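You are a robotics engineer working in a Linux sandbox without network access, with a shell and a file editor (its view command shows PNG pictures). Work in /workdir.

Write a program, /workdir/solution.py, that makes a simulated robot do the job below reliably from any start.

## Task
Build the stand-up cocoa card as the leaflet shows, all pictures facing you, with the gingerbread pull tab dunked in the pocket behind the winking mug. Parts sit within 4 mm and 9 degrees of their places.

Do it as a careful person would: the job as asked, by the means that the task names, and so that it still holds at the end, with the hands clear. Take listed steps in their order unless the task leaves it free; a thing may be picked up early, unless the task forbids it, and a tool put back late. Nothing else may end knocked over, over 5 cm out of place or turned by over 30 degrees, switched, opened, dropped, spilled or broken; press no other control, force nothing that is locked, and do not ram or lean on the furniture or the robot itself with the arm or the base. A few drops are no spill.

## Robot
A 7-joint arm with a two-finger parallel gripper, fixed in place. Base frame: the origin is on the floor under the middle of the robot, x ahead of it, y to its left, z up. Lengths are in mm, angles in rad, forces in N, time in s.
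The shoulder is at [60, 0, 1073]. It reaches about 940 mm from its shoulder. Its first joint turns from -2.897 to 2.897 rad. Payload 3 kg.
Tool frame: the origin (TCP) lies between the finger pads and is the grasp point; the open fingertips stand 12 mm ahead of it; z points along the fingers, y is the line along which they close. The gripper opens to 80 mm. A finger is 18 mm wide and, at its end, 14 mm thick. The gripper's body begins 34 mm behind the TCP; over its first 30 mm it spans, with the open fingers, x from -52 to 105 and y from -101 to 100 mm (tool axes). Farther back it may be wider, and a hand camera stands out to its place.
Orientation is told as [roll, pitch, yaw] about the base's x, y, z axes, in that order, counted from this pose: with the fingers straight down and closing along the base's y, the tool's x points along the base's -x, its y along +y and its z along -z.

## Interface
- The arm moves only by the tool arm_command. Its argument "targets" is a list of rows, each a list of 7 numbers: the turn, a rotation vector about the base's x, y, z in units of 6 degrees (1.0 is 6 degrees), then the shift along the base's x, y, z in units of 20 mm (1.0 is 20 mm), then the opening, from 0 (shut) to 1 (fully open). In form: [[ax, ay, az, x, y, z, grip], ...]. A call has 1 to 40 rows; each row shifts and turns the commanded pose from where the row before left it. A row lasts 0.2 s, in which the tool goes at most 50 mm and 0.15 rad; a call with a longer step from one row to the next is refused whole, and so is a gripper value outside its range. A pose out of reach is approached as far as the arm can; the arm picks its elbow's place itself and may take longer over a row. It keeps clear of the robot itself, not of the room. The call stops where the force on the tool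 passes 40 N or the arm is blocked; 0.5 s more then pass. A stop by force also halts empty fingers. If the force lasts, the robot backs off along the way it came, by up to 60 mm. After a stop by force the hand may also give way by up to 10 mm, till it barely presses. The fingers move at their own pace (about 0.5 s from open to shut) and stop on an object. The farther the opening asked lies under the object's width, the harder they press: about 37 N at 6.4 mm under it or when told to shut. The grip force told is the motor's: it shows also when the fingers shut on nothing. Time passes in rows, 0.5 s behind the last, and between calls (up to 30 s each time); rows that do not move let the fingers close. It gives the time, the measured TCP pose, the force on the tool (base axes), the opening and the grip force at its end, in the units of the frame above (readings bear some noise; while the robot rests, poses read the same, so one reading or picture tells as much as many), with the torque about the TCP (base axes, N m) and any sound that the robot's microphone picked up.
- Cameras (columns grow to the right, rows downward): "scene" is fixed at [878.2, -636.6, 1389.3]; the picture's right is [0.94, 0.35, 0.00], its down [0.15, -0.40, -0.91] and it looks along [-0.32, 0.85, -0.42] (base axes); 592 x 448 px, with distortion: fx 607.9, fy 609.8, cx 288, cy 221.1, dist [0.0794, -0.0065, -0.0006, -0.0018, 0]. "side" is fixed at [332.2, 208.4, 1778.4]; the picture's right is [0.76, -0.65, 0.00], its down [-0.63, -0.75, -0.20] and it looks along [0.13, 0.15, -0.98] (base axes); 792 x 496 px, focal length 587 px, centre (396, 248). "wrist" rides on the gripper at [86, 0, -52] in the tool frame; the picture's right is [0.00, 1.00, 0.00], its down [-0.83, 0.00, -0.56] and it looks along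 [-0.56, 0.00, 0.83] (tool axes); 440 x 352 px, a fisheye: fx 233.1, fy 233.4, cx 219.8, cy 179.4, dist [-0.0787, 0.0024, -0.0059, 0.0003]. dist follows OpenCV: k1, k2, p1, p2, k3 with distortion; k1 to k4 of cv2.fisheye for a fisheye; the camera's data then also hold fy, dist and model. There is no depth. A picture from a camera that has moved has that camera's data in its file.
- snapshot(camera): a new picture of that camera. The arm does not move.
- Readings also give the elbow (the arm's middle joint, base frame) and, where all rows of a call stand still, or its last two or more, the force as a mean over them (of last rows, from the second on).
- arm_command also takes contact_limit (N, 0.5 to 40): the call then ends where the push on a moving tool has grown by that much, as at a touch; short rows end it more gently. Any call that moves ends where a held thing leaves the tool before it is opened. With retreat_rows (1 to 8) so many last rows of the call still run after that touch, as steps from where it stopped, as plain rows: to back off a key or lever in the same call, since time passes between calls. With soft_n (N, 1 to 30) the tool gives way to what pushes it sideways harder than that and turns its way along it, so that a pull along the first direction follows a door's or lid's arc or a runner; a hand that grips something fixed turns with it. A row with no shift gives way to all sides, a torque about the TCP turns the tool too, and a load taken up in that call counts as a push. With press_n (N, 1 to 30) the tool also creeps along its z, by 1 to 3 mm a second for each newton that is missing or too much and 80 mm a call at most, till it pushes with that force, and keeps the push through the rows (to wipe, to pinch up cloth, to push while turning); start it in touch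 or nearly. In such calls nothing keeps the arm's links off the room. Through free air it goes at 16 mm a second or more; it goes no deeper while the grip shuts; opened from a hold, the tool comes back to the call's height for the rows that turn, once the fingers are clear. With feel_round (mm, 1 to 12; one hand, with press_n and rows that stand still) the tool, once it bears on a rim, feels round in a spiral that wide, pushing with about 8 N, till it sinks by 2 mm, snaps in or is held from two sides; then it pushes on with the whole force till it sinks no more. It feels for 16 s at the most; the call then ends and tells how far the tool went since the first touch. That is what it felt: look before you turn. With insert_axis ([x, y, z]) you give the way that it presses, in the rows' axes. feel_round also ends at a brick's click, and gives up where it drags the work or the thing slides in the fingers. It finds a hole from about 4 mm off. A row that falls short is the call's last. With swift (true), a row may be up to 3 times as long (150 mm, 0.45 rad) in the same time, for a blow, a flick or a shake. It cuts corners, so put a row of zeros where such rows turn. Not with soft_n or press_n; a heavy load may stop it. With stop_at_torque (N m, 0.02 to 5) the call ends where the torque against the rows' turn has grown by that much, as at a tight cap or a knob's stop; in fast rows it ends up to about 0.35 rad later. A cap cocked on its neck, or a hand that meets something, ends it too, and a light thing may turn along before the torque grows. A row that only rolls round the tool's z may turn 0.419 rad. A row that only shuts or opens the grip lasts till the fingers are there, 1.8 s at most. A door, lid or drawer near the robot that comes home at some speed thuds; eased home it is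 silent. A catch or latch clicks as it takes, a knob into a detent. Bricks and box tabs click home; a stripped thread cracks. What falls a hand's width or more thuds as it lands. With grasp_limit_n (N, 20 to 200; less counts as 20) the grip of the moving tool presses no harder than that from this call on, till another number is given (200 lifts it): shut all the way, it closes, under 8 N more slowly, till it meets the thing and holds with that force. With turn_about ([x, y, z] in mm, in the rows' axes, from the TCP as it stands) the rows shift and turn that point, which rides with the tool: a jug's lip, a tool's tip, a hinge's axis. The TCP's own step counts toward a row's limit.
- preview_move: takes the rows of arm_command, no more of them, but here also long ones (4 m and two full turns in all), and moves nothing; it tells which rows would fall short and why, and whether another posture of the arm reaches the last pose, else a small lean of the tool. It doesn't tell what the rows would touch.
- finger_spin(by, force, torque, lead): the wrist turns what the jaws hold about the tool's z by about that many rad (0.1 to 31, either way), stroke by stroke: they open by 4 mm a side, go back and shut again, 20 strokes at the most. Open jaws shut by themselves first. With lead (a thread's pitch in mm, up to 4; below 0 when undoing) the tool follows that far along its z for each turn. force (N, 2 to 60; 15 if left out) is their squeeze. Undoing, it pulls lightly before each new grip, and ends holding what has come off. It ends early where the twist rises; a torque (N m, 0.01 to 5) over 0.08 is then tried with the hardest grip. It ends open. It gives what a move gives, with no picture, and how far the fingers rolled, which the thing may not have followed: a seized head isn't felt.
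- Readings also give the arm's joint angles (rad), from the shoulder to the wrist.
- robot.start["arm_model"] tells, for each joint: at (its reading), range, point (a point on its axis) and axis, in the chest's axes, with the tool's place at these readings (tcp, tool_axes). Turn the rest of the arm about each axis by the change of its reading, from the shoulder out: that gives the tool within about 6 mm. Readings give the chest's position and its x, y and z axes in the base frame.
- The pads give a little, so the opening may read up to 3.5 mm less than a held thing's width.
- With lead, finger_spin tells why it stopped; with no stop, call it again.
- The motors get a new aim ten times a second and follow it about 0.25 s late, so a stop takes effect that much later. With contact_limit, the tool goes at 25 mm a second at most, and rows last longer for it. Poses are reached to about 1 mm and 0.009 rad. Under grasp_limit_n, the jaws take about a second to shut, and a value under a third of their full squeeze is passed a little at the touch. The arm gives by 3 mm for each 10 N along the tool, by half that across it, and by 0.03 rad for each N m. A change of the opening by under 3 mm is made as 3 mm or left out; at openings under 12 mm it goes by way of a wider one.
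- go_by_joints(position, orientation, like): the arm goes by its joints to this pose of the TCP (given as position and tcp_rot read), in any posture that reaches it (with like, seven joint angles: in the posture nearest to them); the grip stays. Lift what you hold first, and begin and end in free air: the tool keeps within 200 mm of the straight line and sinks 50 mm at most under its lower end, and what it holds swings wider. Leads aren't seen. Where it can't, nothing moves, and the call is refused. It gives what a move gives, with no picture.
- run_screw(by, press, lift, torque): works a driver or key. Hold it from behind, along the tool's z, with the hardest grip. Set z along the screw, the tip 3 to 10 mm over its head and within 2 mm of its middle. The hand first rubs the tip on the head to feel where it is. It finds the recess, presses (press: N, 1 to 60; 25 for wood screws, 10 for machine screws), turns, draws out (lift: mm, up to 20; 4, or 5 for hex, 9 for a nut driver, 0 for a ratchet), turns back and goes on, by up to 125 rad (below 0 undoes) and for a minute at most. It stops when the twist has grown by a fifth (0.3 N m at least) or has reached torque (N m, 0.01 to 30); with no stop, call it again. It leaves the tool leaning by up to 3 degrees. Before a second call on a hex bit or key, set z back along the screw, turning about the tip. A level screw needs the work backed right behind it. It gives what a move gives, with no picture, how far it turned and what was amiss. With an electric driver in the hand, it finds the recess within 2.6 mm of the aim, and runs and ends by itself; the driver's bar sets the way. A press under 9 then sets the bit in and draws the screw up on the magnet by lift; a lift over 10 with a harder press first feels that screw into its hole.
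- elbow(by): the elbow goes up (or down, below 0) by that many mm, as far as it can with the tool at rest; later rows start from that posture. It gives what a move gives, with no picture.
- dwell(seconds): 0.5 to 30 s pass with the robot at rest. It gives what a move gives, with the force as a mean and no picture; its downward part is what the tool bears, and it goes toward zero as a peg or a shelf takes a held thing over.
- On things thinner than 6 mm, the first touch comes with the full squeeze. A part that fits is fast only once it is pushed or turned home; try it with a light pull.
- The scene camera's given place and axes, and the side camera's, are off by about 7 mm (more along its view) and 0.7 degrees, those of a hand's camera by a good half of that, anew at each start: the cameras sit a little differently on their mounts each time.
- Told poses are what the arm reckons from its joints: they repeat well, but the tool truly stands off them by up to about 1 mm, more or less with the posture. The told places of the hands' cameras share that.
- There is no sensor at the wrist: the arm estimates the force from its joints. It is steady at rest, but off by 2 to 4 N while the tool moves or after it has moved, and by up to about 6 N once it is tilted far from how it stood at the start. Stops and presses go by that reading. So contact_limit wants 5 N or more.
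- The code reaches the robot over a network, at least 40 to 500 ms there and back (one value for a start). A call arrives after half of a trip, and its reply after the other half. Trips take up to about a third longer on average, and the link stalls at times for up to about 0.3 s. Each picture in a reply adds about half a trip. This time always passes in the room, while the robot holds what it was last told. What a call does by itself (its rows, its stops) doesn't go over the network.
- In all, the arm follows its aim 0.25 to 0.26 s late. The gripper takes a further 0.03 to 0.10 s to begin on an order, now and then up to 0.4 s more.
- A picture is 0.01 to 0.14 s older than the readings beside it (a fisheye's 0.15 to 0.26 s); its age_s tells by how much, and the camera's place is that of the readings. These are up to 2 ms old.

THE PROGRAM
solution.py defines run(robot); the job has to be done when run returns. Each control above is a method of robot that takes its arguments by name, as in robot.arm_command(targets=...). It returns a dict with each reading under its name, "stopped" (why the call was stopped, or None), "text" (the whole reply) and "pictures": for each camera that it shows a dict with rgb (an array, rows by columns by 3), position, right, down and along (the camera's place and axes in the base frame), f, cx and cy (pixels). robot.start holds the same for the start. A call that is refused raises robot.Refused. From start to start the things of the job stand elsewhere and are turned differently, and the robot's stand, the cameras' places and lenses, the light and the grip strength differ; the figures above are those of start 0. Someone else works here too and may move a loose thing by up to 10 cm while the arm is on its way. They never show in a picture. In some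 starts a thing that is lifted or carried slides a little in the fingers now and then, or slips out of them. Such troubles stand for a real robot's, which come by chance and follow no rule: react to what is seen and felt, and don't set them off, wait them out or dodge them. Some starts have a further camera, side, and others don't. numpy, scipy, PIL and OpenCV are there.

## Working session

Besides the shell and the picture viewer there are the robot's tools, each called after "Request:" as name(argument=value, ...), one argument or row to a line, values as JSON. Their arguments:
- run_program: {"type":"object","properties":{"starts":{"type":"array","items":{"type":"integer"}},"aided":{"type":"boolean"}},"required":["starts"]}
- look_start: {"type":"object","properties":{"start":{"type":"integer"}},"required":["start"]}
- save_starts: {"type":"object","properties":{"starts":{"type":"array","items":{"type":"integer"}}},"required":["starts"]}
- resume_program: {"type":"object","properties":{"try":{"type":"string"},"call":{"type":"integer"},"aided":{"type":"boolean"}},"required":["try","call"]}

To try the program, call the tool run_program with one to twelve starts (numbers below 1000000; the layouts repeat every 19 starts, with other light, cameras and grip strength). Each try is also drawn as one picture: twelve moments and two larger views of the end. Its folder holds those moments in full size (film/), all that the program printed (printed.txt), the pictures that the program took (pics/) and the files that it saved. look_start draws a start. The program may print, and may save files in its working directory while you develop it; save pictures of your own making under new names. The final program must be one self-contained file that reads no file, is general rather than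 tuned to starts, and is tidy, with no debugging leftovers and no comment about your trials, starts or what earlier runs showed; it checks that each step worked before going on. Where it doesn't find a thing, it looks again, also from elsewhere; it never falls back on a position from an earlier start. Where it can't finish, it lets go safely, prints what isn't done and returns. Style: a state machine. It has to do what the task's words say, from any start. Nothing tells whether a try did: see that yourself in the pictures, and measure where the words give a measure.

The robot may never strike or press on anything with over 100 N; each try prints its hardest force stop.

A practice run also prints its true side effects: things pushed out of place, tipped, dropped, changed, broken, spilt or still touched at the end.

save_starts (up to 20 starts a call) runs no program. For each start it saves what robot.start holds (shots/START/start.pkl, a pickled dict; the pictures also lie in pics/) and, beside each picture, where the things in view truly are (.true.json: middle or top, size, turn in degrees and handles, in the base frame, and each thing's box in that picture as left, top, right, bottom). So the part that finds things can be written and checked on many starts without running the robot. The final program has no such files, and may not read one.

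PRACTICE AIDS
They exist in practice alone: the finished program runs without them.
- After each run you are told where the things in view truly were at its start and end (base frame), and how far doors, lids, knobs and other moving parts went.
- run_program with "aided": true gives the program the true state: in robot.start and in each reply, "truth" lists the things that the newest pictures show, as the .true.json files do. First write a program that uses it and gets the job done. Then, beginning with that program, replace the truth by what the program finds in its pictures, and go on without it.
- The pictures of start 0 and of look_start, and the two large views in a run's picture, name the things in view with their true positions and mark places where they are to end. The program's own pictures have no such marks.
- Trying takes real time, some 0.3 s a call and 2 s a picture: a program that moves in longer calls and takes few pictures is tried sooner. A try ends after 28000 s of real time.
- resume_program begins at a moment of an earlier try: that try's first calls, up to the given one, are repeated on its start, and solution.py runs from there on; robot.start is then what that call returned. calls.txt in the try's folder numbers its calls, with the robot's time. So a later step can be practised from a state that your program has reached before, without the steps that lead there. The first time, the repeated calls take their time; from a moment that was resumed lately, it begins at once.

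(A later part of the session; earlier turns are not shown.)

```bash
cd /workdir && ls && wc -l src/*.py && cat src/a_head.py src/b_kit.py src/c_geom.py
```

```text
ba.py
build.py
cal4.pkl
core.py
dev_ins.py
dev_log.py
dev_survey.py
dev_trace.py
dev_wig.py
ends.py
exp5.py
lg.py
lib.py
ortho.py
ov.py
ov2.py
pics
rp.py
runs
shots
solution.py
src
start0
sv.pkl
t1.py
t10.py
t11.py
t12.py
t13.py
t14.py
t15.py
t16.py
t17.py
t18.py
t19.py
t2.py
t20.py
t3.py
t4.py
t5.py
t6.py
t7.py
t8.py
t9.py
tb.py
v
   17 src/a_head.py
  161 src/b_kit.py
   92 src/c_geom.py
  297 src/d_view.py
  130 src/e_parts.py
   55 src/f_arm.py
  119 src/g_plan.py
  454 src/h_job.py
 1325 total
"""Builds the stand-up cocoa card as its leaflet shows.

Places are told in the kit's frame, in mm: the origin lies on the green board under the middle
of the stepped base, u runs to the right as one faces the card, v runs away, z up. Poses are
4 x 4 matrices. Where the kit stands, and where each part stands in it, is found in pictures.
"""
import itertools
from collections import Counter
from dataclasses import dataclass
from enum import Enum, auto

import cv2
import numpy as np
from scipy.ndimage import gaussian_filter1d
from scipy.optimize import linear_sum_assignment
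from scipy.spatial.transform import Rotation

# --------------------------------------------------------------------------------------------
# The kit's make. Blocks are (u from, u to, v from, v to, z from, z to).
# --------------------------------------------------------------------------------------------

BOARD = (-389.2, 389.2, -194.5, 114.5, -11, 0)
TIERS = [(-114.5, 114.5, -51.2, -24.5, 0, 14), (-114.5, 114.5, -24.5, 2.4, 0, 28),
         (-114.5, 114.5, 2.4, 51.2, 0, 42)]
BRACKETS = [(u - 14, u + 14, v - 14, v + 14, 0, 7) for u in (-113, 113) for v in (-49, 49)]
CARD_RACKS = [(-375, -155, -161.2, -138.8, 0, 13), (-375, -155, -81.2, -58.8, 0, 13),
              (155, 375, -96.2, -73.8, 0, 13), (155, 375, -161.2, -138.8, 0, 13)]
BACKDROP_RACK = (-375, -145, 23.8, 46.2, 0, 13)
BANNER_STAND = (200, 300, -5, 15, 0, 5.4)
BANNER_BLADE = (200, 300, 4, 6, 0, 40)
FIXTURES = np.array(TIERS + BRACKETS + CARD_RACKS + [BACKDROP_RACK, BANNER_STAND, BANNER_BLADE])

# The base's slots: the middle (u, v, z) and half of the length.
SLOTS = [(-72, -38, 14, 6.1), (-4, -38, 14, 6.2), (68, -38, 14, 7.2),
         (-97, -11, 28, 6.3), (-48, -11, 28, 9), (20, -11, 28, 9), (100, -11, 28, 6.3),
         (-80, 16, 42, 12), (-12, 16, 42, 12), (56, 16, 42, 12), (97, 16, 42, 6.2),
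         (-70, 43, 42, 15), (70, 43, 42, 15)]

# The shares of red and of green in each printed colour.
COLOURS = {"red": (0.68, 0.16), "pink": (0.54, 0.24), "brown": (0.51, 0.31), "green": (0.38, 0.47),
           "blue": (0.15, 0.39), "pale": (0.38, 0.34), "dull": (0.44, 0.30)}


@dataclass(eq=False)
class Part:
    """A flat part. Its own frame has its origin at the middle of the shoulder it stands on."""
    name: str
    place: tuple                # where the leaflet puts the shoulder
    outline: list               # (u, z) corners
    spots: list                 # (colour, u, z) of the print, to tell the part by
    shoulder: float             # half of the width just above the shoulder
    sunk: float = 9.5           # how deep it goes into, or over, what holds it
    pivot: float = -4.7         # the height about which it rocks there
    most_lean: float = 5.0      # the most that it may be leaned there without jamming
    host: str = None            # the part that holds it, if the base doesn't
    faces: tuple = (-1, 1)      # v of its front and back where it is gripped
    pocket: list = None         # the outline of a pocket on its back
    foot: np.ndarray = None     # where the shoulder is now
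    lean: float = 0.0           # degrees, top towards the viewer
    portrait: object = None     # the view that it was found in
    face: tuple = None          # its print as that view shows it, and where it does

    def pose_at(self, foot, lean):
        pivot = np.array([0, 0, self.pivot])
        return pose(foot + pivot, turn("x", lean)) @ pose(-pivot)

    @property
    def pose(self):
        return self.pose_at(self.foot, self.lean)

    @property
    def bounds(self):
        return np.min(self.outline, axis=0), np.max(self.outline, axis=0)

    @property
    def height(self):
        return self.bounds[1][1]

    @property
    def thickness(self):
        return self.faces[1] - self.faces[0]

    @property
    def sheet(self):
        """The v of its printed sheet."""
        return self.faces[0] + 1

    @property
    def lowest(self):
        """The z of its lowest edge."""
        return 0.0 if self.rides else -9.5

    @property
    def long(self):
        return self.shoulder > 20

    @property
    def rides(self):
        """Whether it sits over what holds it rather than in it."""
        return self.pivot > 0

    def covers(self, spots, outline=None):
        """Which of these (u, z) lie on the part, or within an outline on it."""
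        low, high = self.bounds
        mask = np.zeros(np.ceil((high - low) * 2 + 3).astype(int)[::-1], np.uint8)
        cv2.fillPoly(mask, [np.round(((outline or self.outline) - low) * 2 + 1).astype(np.int32)], 1)
        cell = np.clip(np.round((spots - low) * 2 + 1), 0, np.array(mask.shape[::-1]) - 1)
        return mask[cell[..., 1].astype(int), cell[..., 0].astype(int)] > 0

    def rim(self):
        """Points along the outline, in the part's frame."""
        corners = np.insert(np.array(self.outline, float), 1, 0, axis=1)
        return np.vstack([np.linspace(a, b, int(np.linalg.norm(b - a) / 2) + 1, endpoint=False)
                          for a, b in zip(corners, np.roll(corners, -1, axis=0))])

    def points(self):
        """Points all over the part, in its own frame."""
        low, high = self.bounds
        inner = mesh(np.arange(low[0], high[0], 8), [0], np.arange(0, high[1], 8)).reshape(-1, 3)
        points = np.vstack([self.rim(), inner[self.covers(inner[:, ::2])]])
        return np.vstack([points + (0, v, 0) for v in {self.sheet, self.faces[1] - 1}])

    def block(self, where):
        """A block round the part at a pose."""
        points = apply(where, self.points())
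        return grown(np.column_stack([points.min(axis=0), points.max(axis=0)]), 1)[0]


def leaflet_parts():
    """The parts, in the order of the leaflet's steps."""
    def mirrored(right):
        return right + [(-u, z) for u, z in reversed(right)]

    figure = [(9, 0), (6, 12), (10, 15), (10, 19), (6, 21), (6.5, 26)]
    cane = [(9, 0), (9, 4), (4, 5), (4, 40), (1, 46), (-5, 48), (-11, 46), (-14, 39), (-10, 33),
            (-4, 33), (-4, 5), (-9, 4), (-9, 0)]
    cane_spots = [("pale", -6, 2), ("pale", 6, 2), ("dull", 0, 20), ("pink", -7, 42)]
    mug = [(-19, 35), (-26, 31), (-26, 21), (-18, 13), (-17, 4), (-14, 0), (14, 0), (19, 5)]
    return [
        Part("gingerbread man", (-72, -38, 14), mirrored(figure + [(3, 30)]),
             [("brown", -3, 9), ("brown", 3, 9), ("brown", -1, 25), ("brown", 2, 25)], 9),
        Part("tree biscuit", (-4, -38, 14),
             [(9, 0), (9, 4), (15, 10), (6, 26), (-2, 35), (-7, 26), (-12, 5), (-9, 0)],
             [("green", 0, 9), ("green", -1, 15), ("green", -1, 20), ("brown", 9, 10)], 9),
        Part("gingerbread girl", (68, -38, 14), mirrored(figure + [(5, 32)]),
             [("brown", -3, 9), ("brown", 3, 9), ("pink", -1, 28.5), ("pink", 4, 28)], 9.8),
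        Part("snowflake cup", (-48, -11, 28),
             [(10, 0), (10, 4), (20, 14), (15, 34), (8, 39), (-6, 41), (-17, 40), (-21, 35),
              (-19, 12), (-10, 0)],
             [("red", -15, 20), ("red", 5, 18), ("red", 2, 9), ("brown", -10, 31)], 12),
        Part("marshmallow cup", (20, -11, 28),
             [(11, 0), (11, 4), (21, 14), (17, 34), (9, 39), (-6, 41), (-19, 40), (-23, 35),
              (-20, 12), (-11, 0)],
             [("green", -14, 17), ("green", 6, 17), ("green", -3, 7), ("red", -4, 17)], 12),
        Part("left candy cane", (-97, -11, 28), cane, cane_spots, 9),
        Part("right candy cane", (100, -11, 28), cane, cane_spots, 9),
        Part("cream topped mug", (-80, 16, 42),
             mug + [(19, 43), (4, 47), (-2, 56), (-8, 47), (-20, 41)],
             [("green", -8, 8), ("green", 8, 12), ("red", 6, 23), ("pale", -1, 42)], 15),
        Part("dotted mug", (-12, 16, 42), mug + [(19, 42), (10, 46), (-8, 47), (-18, 43)],
             [("blue", -6, 17), ("blue", 5, 17), ("blue", 0, 7), ("brown", 0, 36)], 15),
        Part("winking mug", (56, 16, 42), mug + [(20, 43), (10, 47), (-8, 48), (-19, 44)],
             [("red", -10, 10), ("red", 10, 10), ("red", 12, 28), ("brown", 0, 39)], 15,
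             most_lean=2.0, faces=(-1, 7.2), pocket=mirrored([(14, 6), (14, 38)])),
        Part("pull tab", (56, 19.5, 57.5), mirrored([(8.5, 0), (8.5, 70)]),
             [("red", 0, 7), ("red", 0, 20), ("brown", 0, 41), ("brown", 0, 49)], 8.5,
             sunk=32, host="winking mug"),
        Part("speech bubble", (97, 16, 42),
             mirrored([(9, 0), (9, 4), (3, 5), (3, 46), (12, 47), (15, 52), (15, 66), (10, 70)]),
             [("pale", 0, 14), ("pale", 0, 30), ("pale", -10, 62), ("pale", 10, 62)], 9),
        Part("backdrop", (0, 43, 42), mirrored([(114.3, 0), (114.3, 91.5)]),
             [("red", u, 12) for u in (-100, -50, 0, 50, 100)], 114.3),
        Part("banner", (-52, 43.4, 115.5), mirrored([(55, 0), (55, 20)]),
             [("dull", u, 3) for u in (-48, -24, 0, 24, 48)], 55,
             sunk=18, pivot=12, most_lean=6.0, host="backdrop", faces=(-3.5, 3.5)),
    ]


# --------------------------------------------------------------------------------------------
# Geometry
# --------------------------------------------------------------------------------------------

invert = np.linalg.inv


def pose(position=(0, 0, 0), rotation=np.eye(3)):
    matrix = np.eye(4)
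    matrix[:3, :3], matrix[:3, 3] = rotation, position
    return matrix


def turn(axis, degrees):
    return Rotation.from_euler(axis, degrees, degrees=True).as_matrix()


def nudge(change):
    """The pose of a small shift (mm) and turn (mrad)."""
    return pose(change[:3], Rotation.from_rotvec(np.asarray(change[3:]) / 1000).as_matrix())


def apply(matrix, points):
    return np.asarray(points) @ matrix[:3, :3].T + matrix[:3, 3]


def shifted(matrix, by):
    return pose(by) @ matrix


def blend(start, end, share):
    swing = Rotation.from_matrix(end[:3, :3] @ start[:3, :3].T).as_rotvec()
    return pose(start[:3, 3] + share * (end - start)[:3, 3],
                Rotation.from_rotvec(share * swing).as_matrix() @ start[:3, :3])


def mesh(*axes):
    return np.stack(np.meshgrid(*axes, indexing="ij"), axis=-1).astype(float)


def hand_pose(position, tilt=0.0, lean=0.0, yaw=0.0):
    """Fingers down and closing along v, the camera on the right (at yaw -90, in front).

    Tilt swings the hand to the left of its fingertips, lean swings it towards the viewer.
    """
    return pose(position, turn("zyx", [yaw, -tilt, lean]) @ np.diag([1.0, -1.0, -1.0]))


def hand_blocks(opening):
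    """Blocks round the fingers, the body and the camera's housing, in the tool's frame."""
    half = opening / 2
    fingers = []
    for x, inner, outer, back, front in ((9, 0, 14, -7, 12), (10, 0, 20, -14, -7),
                                         (11, 8, 26, -34, -14)):
        fingers += [(-x, x, half + inner, half + outer, back, front),
                    (-x, x, -half - outer, -half - inner, back, front)]
    body = [(-32, 32, -101, 101, -100, -34), (-52, 0, -40, 40, -130, -34)]
    return np.array(fingers + body + [(30, 108, -25, 25, -100, -34)], float)


def grown(blocks, by):
    return np.reshape(blocks, (-1, 6)) + np.tile([-by, by], 3)


def hidden(points, eye, blocks):
    """Which points have one of the blocks between them and the eye."""
    way = eye - points
    way[np.abs(way) < 1e-9] = 1e-9
    near = (blocks[None, :, 0::2] - points[:, None]) / way[:, None]
    far = (blocks[None, :, 1::2] - points[:, None]) / way[:, None]
    enters, leaves = np.minimum(near, far).max(axis=2), np.maximum(near, far).min(axis=2)
    return ((enters < leaves) & (leaves > 0.002) & (enters < 1)).any(axis=1)


def gap(points, blocks):
    """The least distance from the points to the blocks; below zero where one lies inside."""
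    if not len(points):
        return np.inf
    beyond = np.maximum(blocks[None, :, 0::2] - points[:, None],
                        points[:, None] - blocks[None, :, 1::2])
    return (np.linalg.norm(np.maximum(beyond, 0), axis=2)
            + np.minimum(beyond.max(axis=2), 0)).min()


def summit(values, index):
    """The index of a peak, refined by the parabola through its neighbours (along the last axis)."""
    index = np.clip(index, 1, values.shape[-1] - 2)
    before, at, after = (np.take_along_axis(values, np.asarray(index + k)[..., None], -1)[..., 0]
                         for k in (-1, 0, 1))
    return index + np.clip((before - after) / (2 * np.minimum(before - 2 * at + after, -1e-9)), -1, 1)
```

```bash
cd /workdir && cat src/h_job.py
```

```text
# --------------------------------------------------------------------------------------------
# The job
# --------------------------------------------------------------------------------------------

class State(Enum):
    LOCATE = auto()     # find the kit
    SURVEY = auto()     # find the parts in their racks
    CHOOSE = auto()     # go on to the leaflet's next step
    TAKE = auto()       # draw the part out of where it stands
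    CARRY = auto()      # bring it over its place
    PUT = auto()        # feel it into its slot or pocket
    HANG = auto()       # hang the banner on the backdrop
    CHECK = auto()      # see whether the part sits
    SEARCH = auto()     # look for a part that isn't where it should be
    GIVE_UP = auto()    # leave the part and go on without it
    INSPECT = auto()    # look the whole card over
    DONE = auto()


class Stuck(Exception):
    """The step can't be done."""


class Astray(Exception):
    """The kit isn't where it was thought to be."""


class Slipped(Exception):
    """The part has left the fingers."""


class Job:
    def __init__(self, robot):
        self.arm = Arm(robot)
        self.sight = Sight(invert(self.arm.pose) @ View(robot.start["pictures"]["wrist"]).told)
        self.overviews = []         # the views from above that the kit was found in
        self.parts = leaflet_parts()
        self.named = {part.name: part for part in self.parts}
        self.backdrop = self.named["backdrop"]
        self.placed = []
        self.undone = {}            # why parts were given up, by their names
        self.part = self.goal = self.grip = None
        self.holding = False
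        self.drift = np.zeros(6)    # how the tool truly stands off its told pose
        self.trim = np.eye(4)       # what an aim needs on top for the tool truly to get there
        self.tries = Counter()

    def attempt(self, what, limit):
        """Counts a try at something. Gives the number of tries before it."""
        self.tries[what] += 1
        if self.tries[what] > limit:
            raise Stuck(f"{what} didn't work in {limit} tries")
        return self.tries[what] - 1

    # ---- what is where -------------------------------------------------------------------

    @property
    def here(self):
        return invert(self.sight.kit) @ self.arm.pose @ nudge(self.drift)

    @property
    def held(self):
        """The pose of the part in the fingers."""
        return self.here @ invert(self.grip.hold)

    @property
    def waiting(self):
        return [part for part in self.parts if part not in self.placed and part.name not in self.undone]

    def standing(self, *without):
        without += (self.part,) * self.holding
        return [part for part in self.parts if part.foot is not None and part not in without]

    def room(self, *without):
        return Room(self.arm, self.sight.kit, self.standing(*without))

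    def holds(self, part):
        return abs(self.arm.width - part.thickness + 0.4) < 1.3

    def home(self, height, aside=(0, 0, 0)):
        """The tool's pose with the held part so high above its goal, along its lean."""
        home = self.part.pose_at(self.goal, self.grip.put_lean)
        return shifted(home @ self.grip.hold, home[:3, 2] * height + aside)

    @property
    def left(self):
        """How far the held part still has to go down."""
        return (self.here - self.home(0))[2, 3]

    def mouth(self):
        """How far the opening that the part goes into lies off the straight way to its goal."""
        part, host = self.part, self.named.get(self.part.host)
        leading = apply(self.home(part.sunk) @ invert(self.grip.hold), (0, 0, part.lowest))
        if host is None:
            return (self.goal - leading - (0, 0.3, 0)) * (0, 1, 0)
        if part.rides:
            return (apply(host.pose, (0, 0, host.height)) - leading) * (0, 1, 0)
        return (apply(host.pose, (0, 3.5, host.pocket[1][1])) - leading) * (1, 1, 0)

    # ---- moving --------------------------------------------------------------------------

    def go(self, target, opening=None, **options):
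        """Goes straight to a pose. Tells whether nothing stopped the tool."""
        arrived = self.arm.move(self.sight.kit @ target @ self.trim, opening, **options)
        if self.holding and not self.holds(self.part):
            raise Slipped
        return arrived

    def shift(self, by, **options):
        aim = invert(self.sight.kit) @ self.arm.aim @ invert(self.trim)
        return self.go(shifted(aim, by), **options)

    def travel(self, target, opening=None):
        """Goes over everything to a pose; the opening changes on the way across."""
        self.trim, self.drift = np.eye(4), np.zeros(6)
        start = invert(self.sight.kit) @ self.arm.aim
        cargo = (self.part, self.grip.hold) if self.holding else ()
        way = self.room().way(start, target, max(self.arm.width, opening or 0), *cargo)
        for waypoint, previous in zip(way, [start] + way):
            if np.abs(waypoint - previous).max() > 0.02 or waypoint is way[1]:
                if not self.go(waypoint, None if waypoint is way[0] else opening, rest=1):
                    raise Astray

    def align(self, target, point=(0, 0, 0)):
        """Brings a point that rides with the tool to where it is when the tool is at the target."""
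        for gain in (1.0, 0.6, 0.5, 0.5):
            miss = np.abs(apply(self.here, point) - apply(target, point))
            if (miss < (0.8, 0.4, 1.2)).all():
                break
            self.trim = blend(self.trim, invert(self.here) @ invert(self.sight.kit) @ self.arm.aim, gain)
            self.go(target, rest=1)

    def straddle(self, part, grip):
        """Lowers the open fingers round a standing part. Tells whether they met nothing."""
        tool = part.pose_at(part.foot, grip.take_lean) @ grip.hold
        hover = shifted(tool, turn("x", grip.take_lean)[:, 2] * (part.height - grip.hold[2, 3] + 22))
        self.travel(hover, taking_opening(part, grip.take_lean))
        self.note_lean(self.look(), part)
        self.align(hover)
        if not self.go(tool, pace=4, contact_limit=7):
            self.go(hover, pace=6)
            return False
        self.align(tool)
        return True

    def withdraw(self, part, grip):
        """Opens the fingers and lifts them clear of a standing part."""
        self.holding = False
        self.arm.set_grip(max(self.arm.opening, part.thickness + 9))
        self.shift((0, 0, part.height - grip.hold[2, 3] + 26), pace=8)

    def steady(self, part, lean):
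        """Brings a standing part to a lean, with the fingers loosely round it."""
        room = self.room(part)
        grip = room.plan_grip(part, part.foot)
        if grip is None or not self.straddle(part, grip):
            return
        tool = room.reachable(pose((part.pose_at(part.foot, lean) @ grip.hold)[:3, 3], self.here[:3, :3]))
        self.go(tool, pace=3, rest=1)
        self.align(tool)
        askew = abs(np.arcsin(tool[2, 1]) + np.radians(lean))
        self.arm.set_grip(part.thickness + 1.5 + 17 * askew)
        part.lean = lean
        self.withdraw(part, grip)

    def let_go(self, lean):
        """Leaves the held part at its goal, at this lean."""
        part, grip = self.part, self.grip
        self.holding = False
        part.foot, part.lean = self.goal.copy(), lean
        back = (part.pose @ grip.hold - self.home(0))[1, 3]
        if abs(back) > 0.5:
            self.arm.set_grip(part.thickness + 3.5)
            self.shift((0, back + np.sign(back), 0), pace=2, rest=1)
        self.withdraw(part, grip)

    # ---- looking -------------------------------------------------------------------------

    def look(self):
        """A view from where the tool stands, fitted to the kit."""
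        blocks = [part.block(part.pose) for part in self.standing()]
        if self.holding:
            blocks.append(self.part.block(self.held))
        view = self.arm.view()
        view.screens = grown(blocks, 2)
        u, v, _ = self.here[:3, 3]
        if not self.sight.follow(view, at_base=abs(u) < 150 and v > -100):
            raise Astray
        self.drift = view.drift
        return view

    def look_from_front(self, u, v, z):
        room = self.room()
        tool = room.reachable(hand_pose((u, v - 15, z), lean=15, yaw=-90))
        while room.hand_clearance(tool, 80) < 11:
            tool = room.reachable(shifted(tool, (0, -3, 5)))
        self.travel(tool, 80)
        return self.look()

    def look_from_above(self, part):
        """Measures how the part leans. Tells whether it was seen."""
        room = self.room()
        tool = room.reachable(hand_pose(part.foot + (-15, -8, part.height + 28)))
        while room.hand_clearance(tool, 40) < 11:
            tool = room.reachable(shifted(tool, (0, 0, 5)))
        self.travel(tool, 40)
        return self.note_lean(self.look(), part)

    def note_lean(self, view, part):
        lean = None if part.rides else measure_lean(self.sight, view, part)
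        if lean is not None:
            part.lean = lean
        if part.face is None:
            learn_face(self.sight, part)
        return lean is not None

    def misfit(self, view, part):
        """How far the part's print is off its place in a view from the front; None if not seen."""
        blocks = [other.block(other.pose) for other in self.standing(part)]
        (du, dz), score = match_face(self.sight, view, part, blocks)
        return np.hypot(du + part.foot[0] - part.place[0], dz) if score > 0.55 else None

    def sits(self, part):
        """Looks whether the part sits at its place: from the front, and if in doubt from elsewhere."""
        for u, z in ((0, 0), (-25, 15), (25, 30)):
            view = self.look_from_front(*part.foot + (u, 0, z + part.height / 2 + 65))
            misfit = self.misfit(view, part)
            if misfit is not None and misfit < 3:
                return True
            self.look_from_above(self.named[part.host] if part.rides else part)
        return False

    # ---- states --------------------------------------------------------------------------

    def locate(self):
        """Finds the kit roughly in wide views, then well from above."""
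        sight, arm, first = self.sight, self.arm, not self.overviews
        before = self.attempt("finding the kit", 8)
        if before:
            up = shifted(arm.aim, (0, 0, max(arm.robot.start["position"][2] - arm.aim[2, 3], 0)))
            arm.move(up, pace=10)
            arm.move(pose(arm.shoulder) @ pose(rotation=turn("z", 12 * (-1) ** before))
                     @ pose(-arm.shoulder) @ up, rest=1)
        views = [arm.view(camera) for camera in arm.robot.start["pictures"]]
        sight.kit, _ = search_board(views, [view.told for view in views], (400, 0), 900,
                                    np.arange(600, 901, 20), np.arange(-180, 180, 5), 10)
        self.trim, self.drift, views = np.eye(4), np.zeros(6), []
        for position, yaw in (((-190, -70, 230), -90), ((190, -90, 230), -90), ((-40, -70, 230), 0)):
            self.go(hand_pose(position, yaw=yaw), None if self.holding else 80 if yaw else 22, rest=1)
            views.append(arm.view())
        if first:
            sight.find_fingers(views)
        yaw = np.degrees(np.arctan2(sight.kit[1, 0], sight.kit[0, 0]))
        sight.kit, _ = search_board(views, [view.told @ nudge(sight.mount_error) for view in views],
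                                    sight.kit[:2, 3], 60, sight.kit[2, 3] + np.arange(-60, 61, 5),
                                    yaw + np.arange(-6, 6.1, 1.5), 4)
        if not sight.fit_kit(views, (6, 4, 3, 2), CALIBRATING if first else FINDING_AGAIN):
            return State.LOCATE
        self.overviews = views
        return State.CARRY if self.holding else State.SURVEY

    def survey(self):
        """Finds the parts that still stand in the racks."""
        def row(rack, z, offsets, back_off=0, height=112):
            u, v = np.mean(rack[:2]) + aside, np.mean(rack[2:4])
            return rack[0], rack[1], v, z, [self.look_from_front(u + du, v - back_off, height + abs(aside))
                                            for du in offsets]

        banner = self.named["banner"]
        for aside in (0, 20, -20):
            groups = [([self.backdrop], [row(BACKDROP_RACK, BACKDROP_RACK[5], [0], 65, 150)]),
                      ([part for part in self.parts if not part.long],
                       [row(rack, rack[5], (-55, 55)) for rack in CARD_RACKS]),
                      ([banner], [row(BANNER_BLADE, BANNER_BLADE[5] - banner.sunk, [0], 20)])]
            views = [view for _, rows in groups for *_, row_views in rows for view in row_views]
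            for view in views:
                view.drift = np.zeros(6)
            if not self.placed:
                self.sight.fit_kit(self.overviews + views, (5, 4, 3, 2), CALIBRATING)
            for parts, rows in groups:
                find_parts(self.sight, rows, [part for part in parts if part in self.waiting])
            if all(part.foot is not None for part in self.waiting):
                break
        if self.backdrop in self.waiting and self.backdrop.foot is not None:
            self.steady(self.backdrop, -5.0)    # leaning back, it is out of the hand's way
        return State.CHOOSE

    def choose(self):
        if not self.waiting:
            return State.INSPECT
        self.part = self.waiting[0]
        self.goal = np.array(self.part.place, float)
        if self.part.host in self.undone:
            raise Stuck(f"the {self.part.host} is missing")
        return State.SEARCH if self.part.foot is None else State.TAKE

    def take(self):
        part, host = self.part, self.named.get(self.part.host)
        self.attempt(f"taking the {part.name}", 6)
        grip = self.grip = self.room(part, part.rides and host).plan_grip(part, self.goal)
        if grip is None:
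            raise Stuck("it is out of reach")
        if not self.straddle(part, grip):
            return State.SEARCH
        self.arm.set_grip(0, grasp_limit_n=20 if part.thickness > 2 else 200)
        if not self.holds(part):
            self.withdraw(part, grip)
            return State.SEARCH
        gripped = part.pose_at(part.foot, grip.take_lean)
        grip.hold = shifted(grip.hold, (invert(gripped) @ self.here - grip.hold)[:3, 3] * (1, 0, 1))
        self.holding = True
        if self.shift(gripped[:3, 2] * (part.sunk + 8), pace=2.5, contact_limit=8):
            return State.CARRY
        self.go(gripped @ grip.hold, pace=2, contact_limit=8)
        self.withdraw(part, grip)
        part.most_lean = max(grip.take_lean - 1, min(part.most_lean, 2))
        return State.TAKE

    def carry(self):
        self.travel(self.home(self.part.sunk + 9, self.mouth()))
        return State.HANG if self.part.rides else State.PUT

    def put(self):
        part, grip = self.part, self.grip
        before = self.attempt(f"putting in the {part.name}", 6)
        self.look()
        aside = self.mouth() + ((0, 0, 0), (0, 0, 0), (0, -1.5, 0), (0, 1.5, 0), (2, 0, 0), (-2, 0, 0))[before]
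        over = self.home(part.sunk + 9, aside)
        self.align(over, apply(invert(grip.hold), (0, 0, part.lowest)))
        self.go(self.home(-2, aside), pace=1.5, contact_limit=5)
        touch = self.left
        if touch > 0.4 * part.sunk:
            self.arm.feel_in(-(self.sight.kit @ self.held)[:3, 2])
        if self.left < max(0.65 * part.sunk, touch - 6):
            self.let_go(4.0 if part is self.backdrop else 0.0)
            return State.CHECK
        self.go(shifted(self.here, (0, 0, part.sunk + 9 - self.left)), pace=3, rest=1)
        if part.host is None:
            # It may have slid in the fingers; a touch beside the slot tells how low it hangs.
            beside = aside - (0, 6, 0)
            self.go(self.home(part.sunk + 9, beside), rest=1)
            self.go(self.home(part.sunk - 5, beside), pace=1.5, contact_limit=5)
            grip.hold = shifted(grip.hold, (0, 0, self.left - part.sunk))
            self.go(self.home(part.sunk + 9, beside), pace=3)
        self.go(self.home(part.sunk + 9, self.mouth()), rest=1)
        return State.PUT

    def hang(self):
        """Hooks the banner's longer front over the backdrop, lets that lean on it, and lowers it."""
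        part = self.part
        before = self.attempt("hanging the banner", 6)
        self.look()
        ahead, against = self.mouth() - (0, (1.5, 3, 4.5)[before % 3], 0), self.mouth() + (0, 4, 0)
        self.align(self.home(part.sunk + 9, ahead), apply(invert(self.grip.hold), (0, 0, 0)))
        self.go(self.home(9, ahead), pace=1.5, contact_limit=5)
        touch = self.left
        self.go(self.home(touch + 2.5, ahead), pace=2, rest=1)
        self.go(self.home(touch + 2.5, against), pace=2, rest=1)
        self.go(self.home(-1, against), pace=1.5, contact_limit=6)
        if self.left > max(6.5, touch - 7):
            self.go(self.home(part.sunk + 9, against), pace=4, rest=1)
            self.lean_backdrop_again()
            return State.HANG
        upright = self.home(self.left + 0.5)
        self.go(upright, pace=1.5, rest=1)
        self.align(upright)
        part.foot, self.backdrop.lean = self.goal.copy(), 0.0
        self.withdraw(part, self.grip)
        return State.CHECK

    def lean_backdrop_again(self):
        """Draws the backdrop's top forward with the held banner, and goes back over it."""
        behind, ahead = (0, 17, 0), (0, 0, 0)
        for height, aside in ((27, behind), (14, behind), (14, ahead), (27, ahead)):
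            self.go(self.home(height, aside), pace=3, contact_limit=6)
        self.backdrop.lean = 6.0
        self.go(self.home(27, self.mouth()), rest=1)

    def check(self):
        part = self.part
        self.arm.set_grip(24)
        self.note_lean(self.look(), part)
        if not self.sits(part):
            self.attempt(f"seating the {part.name}", 4)
            return State.SEARCH
        wanted = 5.0 if part is self.backdrop else 0.0
        for _ in range(3):
            if part.host or abs(np.radians(part.lean - wanted)) * part.height < 6:
                break
            self.steady(part, wanted)
            self.look_from_above(part)
        self.placed.append(part)
        return State.CHOOSE

    def search(self):
        raise Stuck("it is lost")

    def give_up(self):
        """Lays a held part down on the free middle of the board."""
        if self.holding:
            self.travel(pose((0, -130, 40)) @ self.grip.hold)
            self.shift((0, 0, -45), pace=2, contact_limit=5)
            self.withdraw(self.part, self.grip)
            self.part.foot = None
        return State.CHOOSE if self.part else State.DONE

    def inspect(self):
        """Sets the backdrop upright and looks whether every part still sits."""
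        self.part = None
        for _ in range(4):
            if self.backdrop not in self.placed:
                break
            self.look_from_above(self.backdrop)
            if abs(self.backdrop.lean) < 2:
                break
            self.steady(self.backdrop, 0.0)
        views = [self.look_from_front(u, -10, 150) for u in (-70, 0, 70)]
        for part in self.placed:
            view = min(views, key=lambda view: abs(self.sight.camera(view)[0, 3] - part.foot[0]))
            misfit = self.misfit(view, part)
            if (misfit is None or misfit > 3) and not self.sits(part):
                self.undone[part.name] = "it wasn't seen to sit at its place"
        return State.DONE

    def step(self, state):
        """Does what a state asks, and gives the next one."""
        try:
            return getattr(self, state.name.lower())()
        except Astray:
            return State.LOCATE
        except Slipped:
            self.holding, self.part.foot = False, None
            return State.SEARCH
        except Stuck as reason:
            if state is State.LOCATE or self.part is None:
                self.undone.update({part.name: reason for part in self.waiting})
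                return State.DONE
            self.undone[self.part.name] = reason
            return State.GIVE_UP

    def run(self):
        state = State.LOCATE
        while state is not State.DONE:
            state = self.step(state)
        self.leave()
        for name, reason in self.undone.items():
            print(f"Not done: the {name} ({reason}).")

    def leave(self):
        self.travel(hand_pose((0, -170, 230)), 40)


def run(robot):
    Job(robot).run()
```

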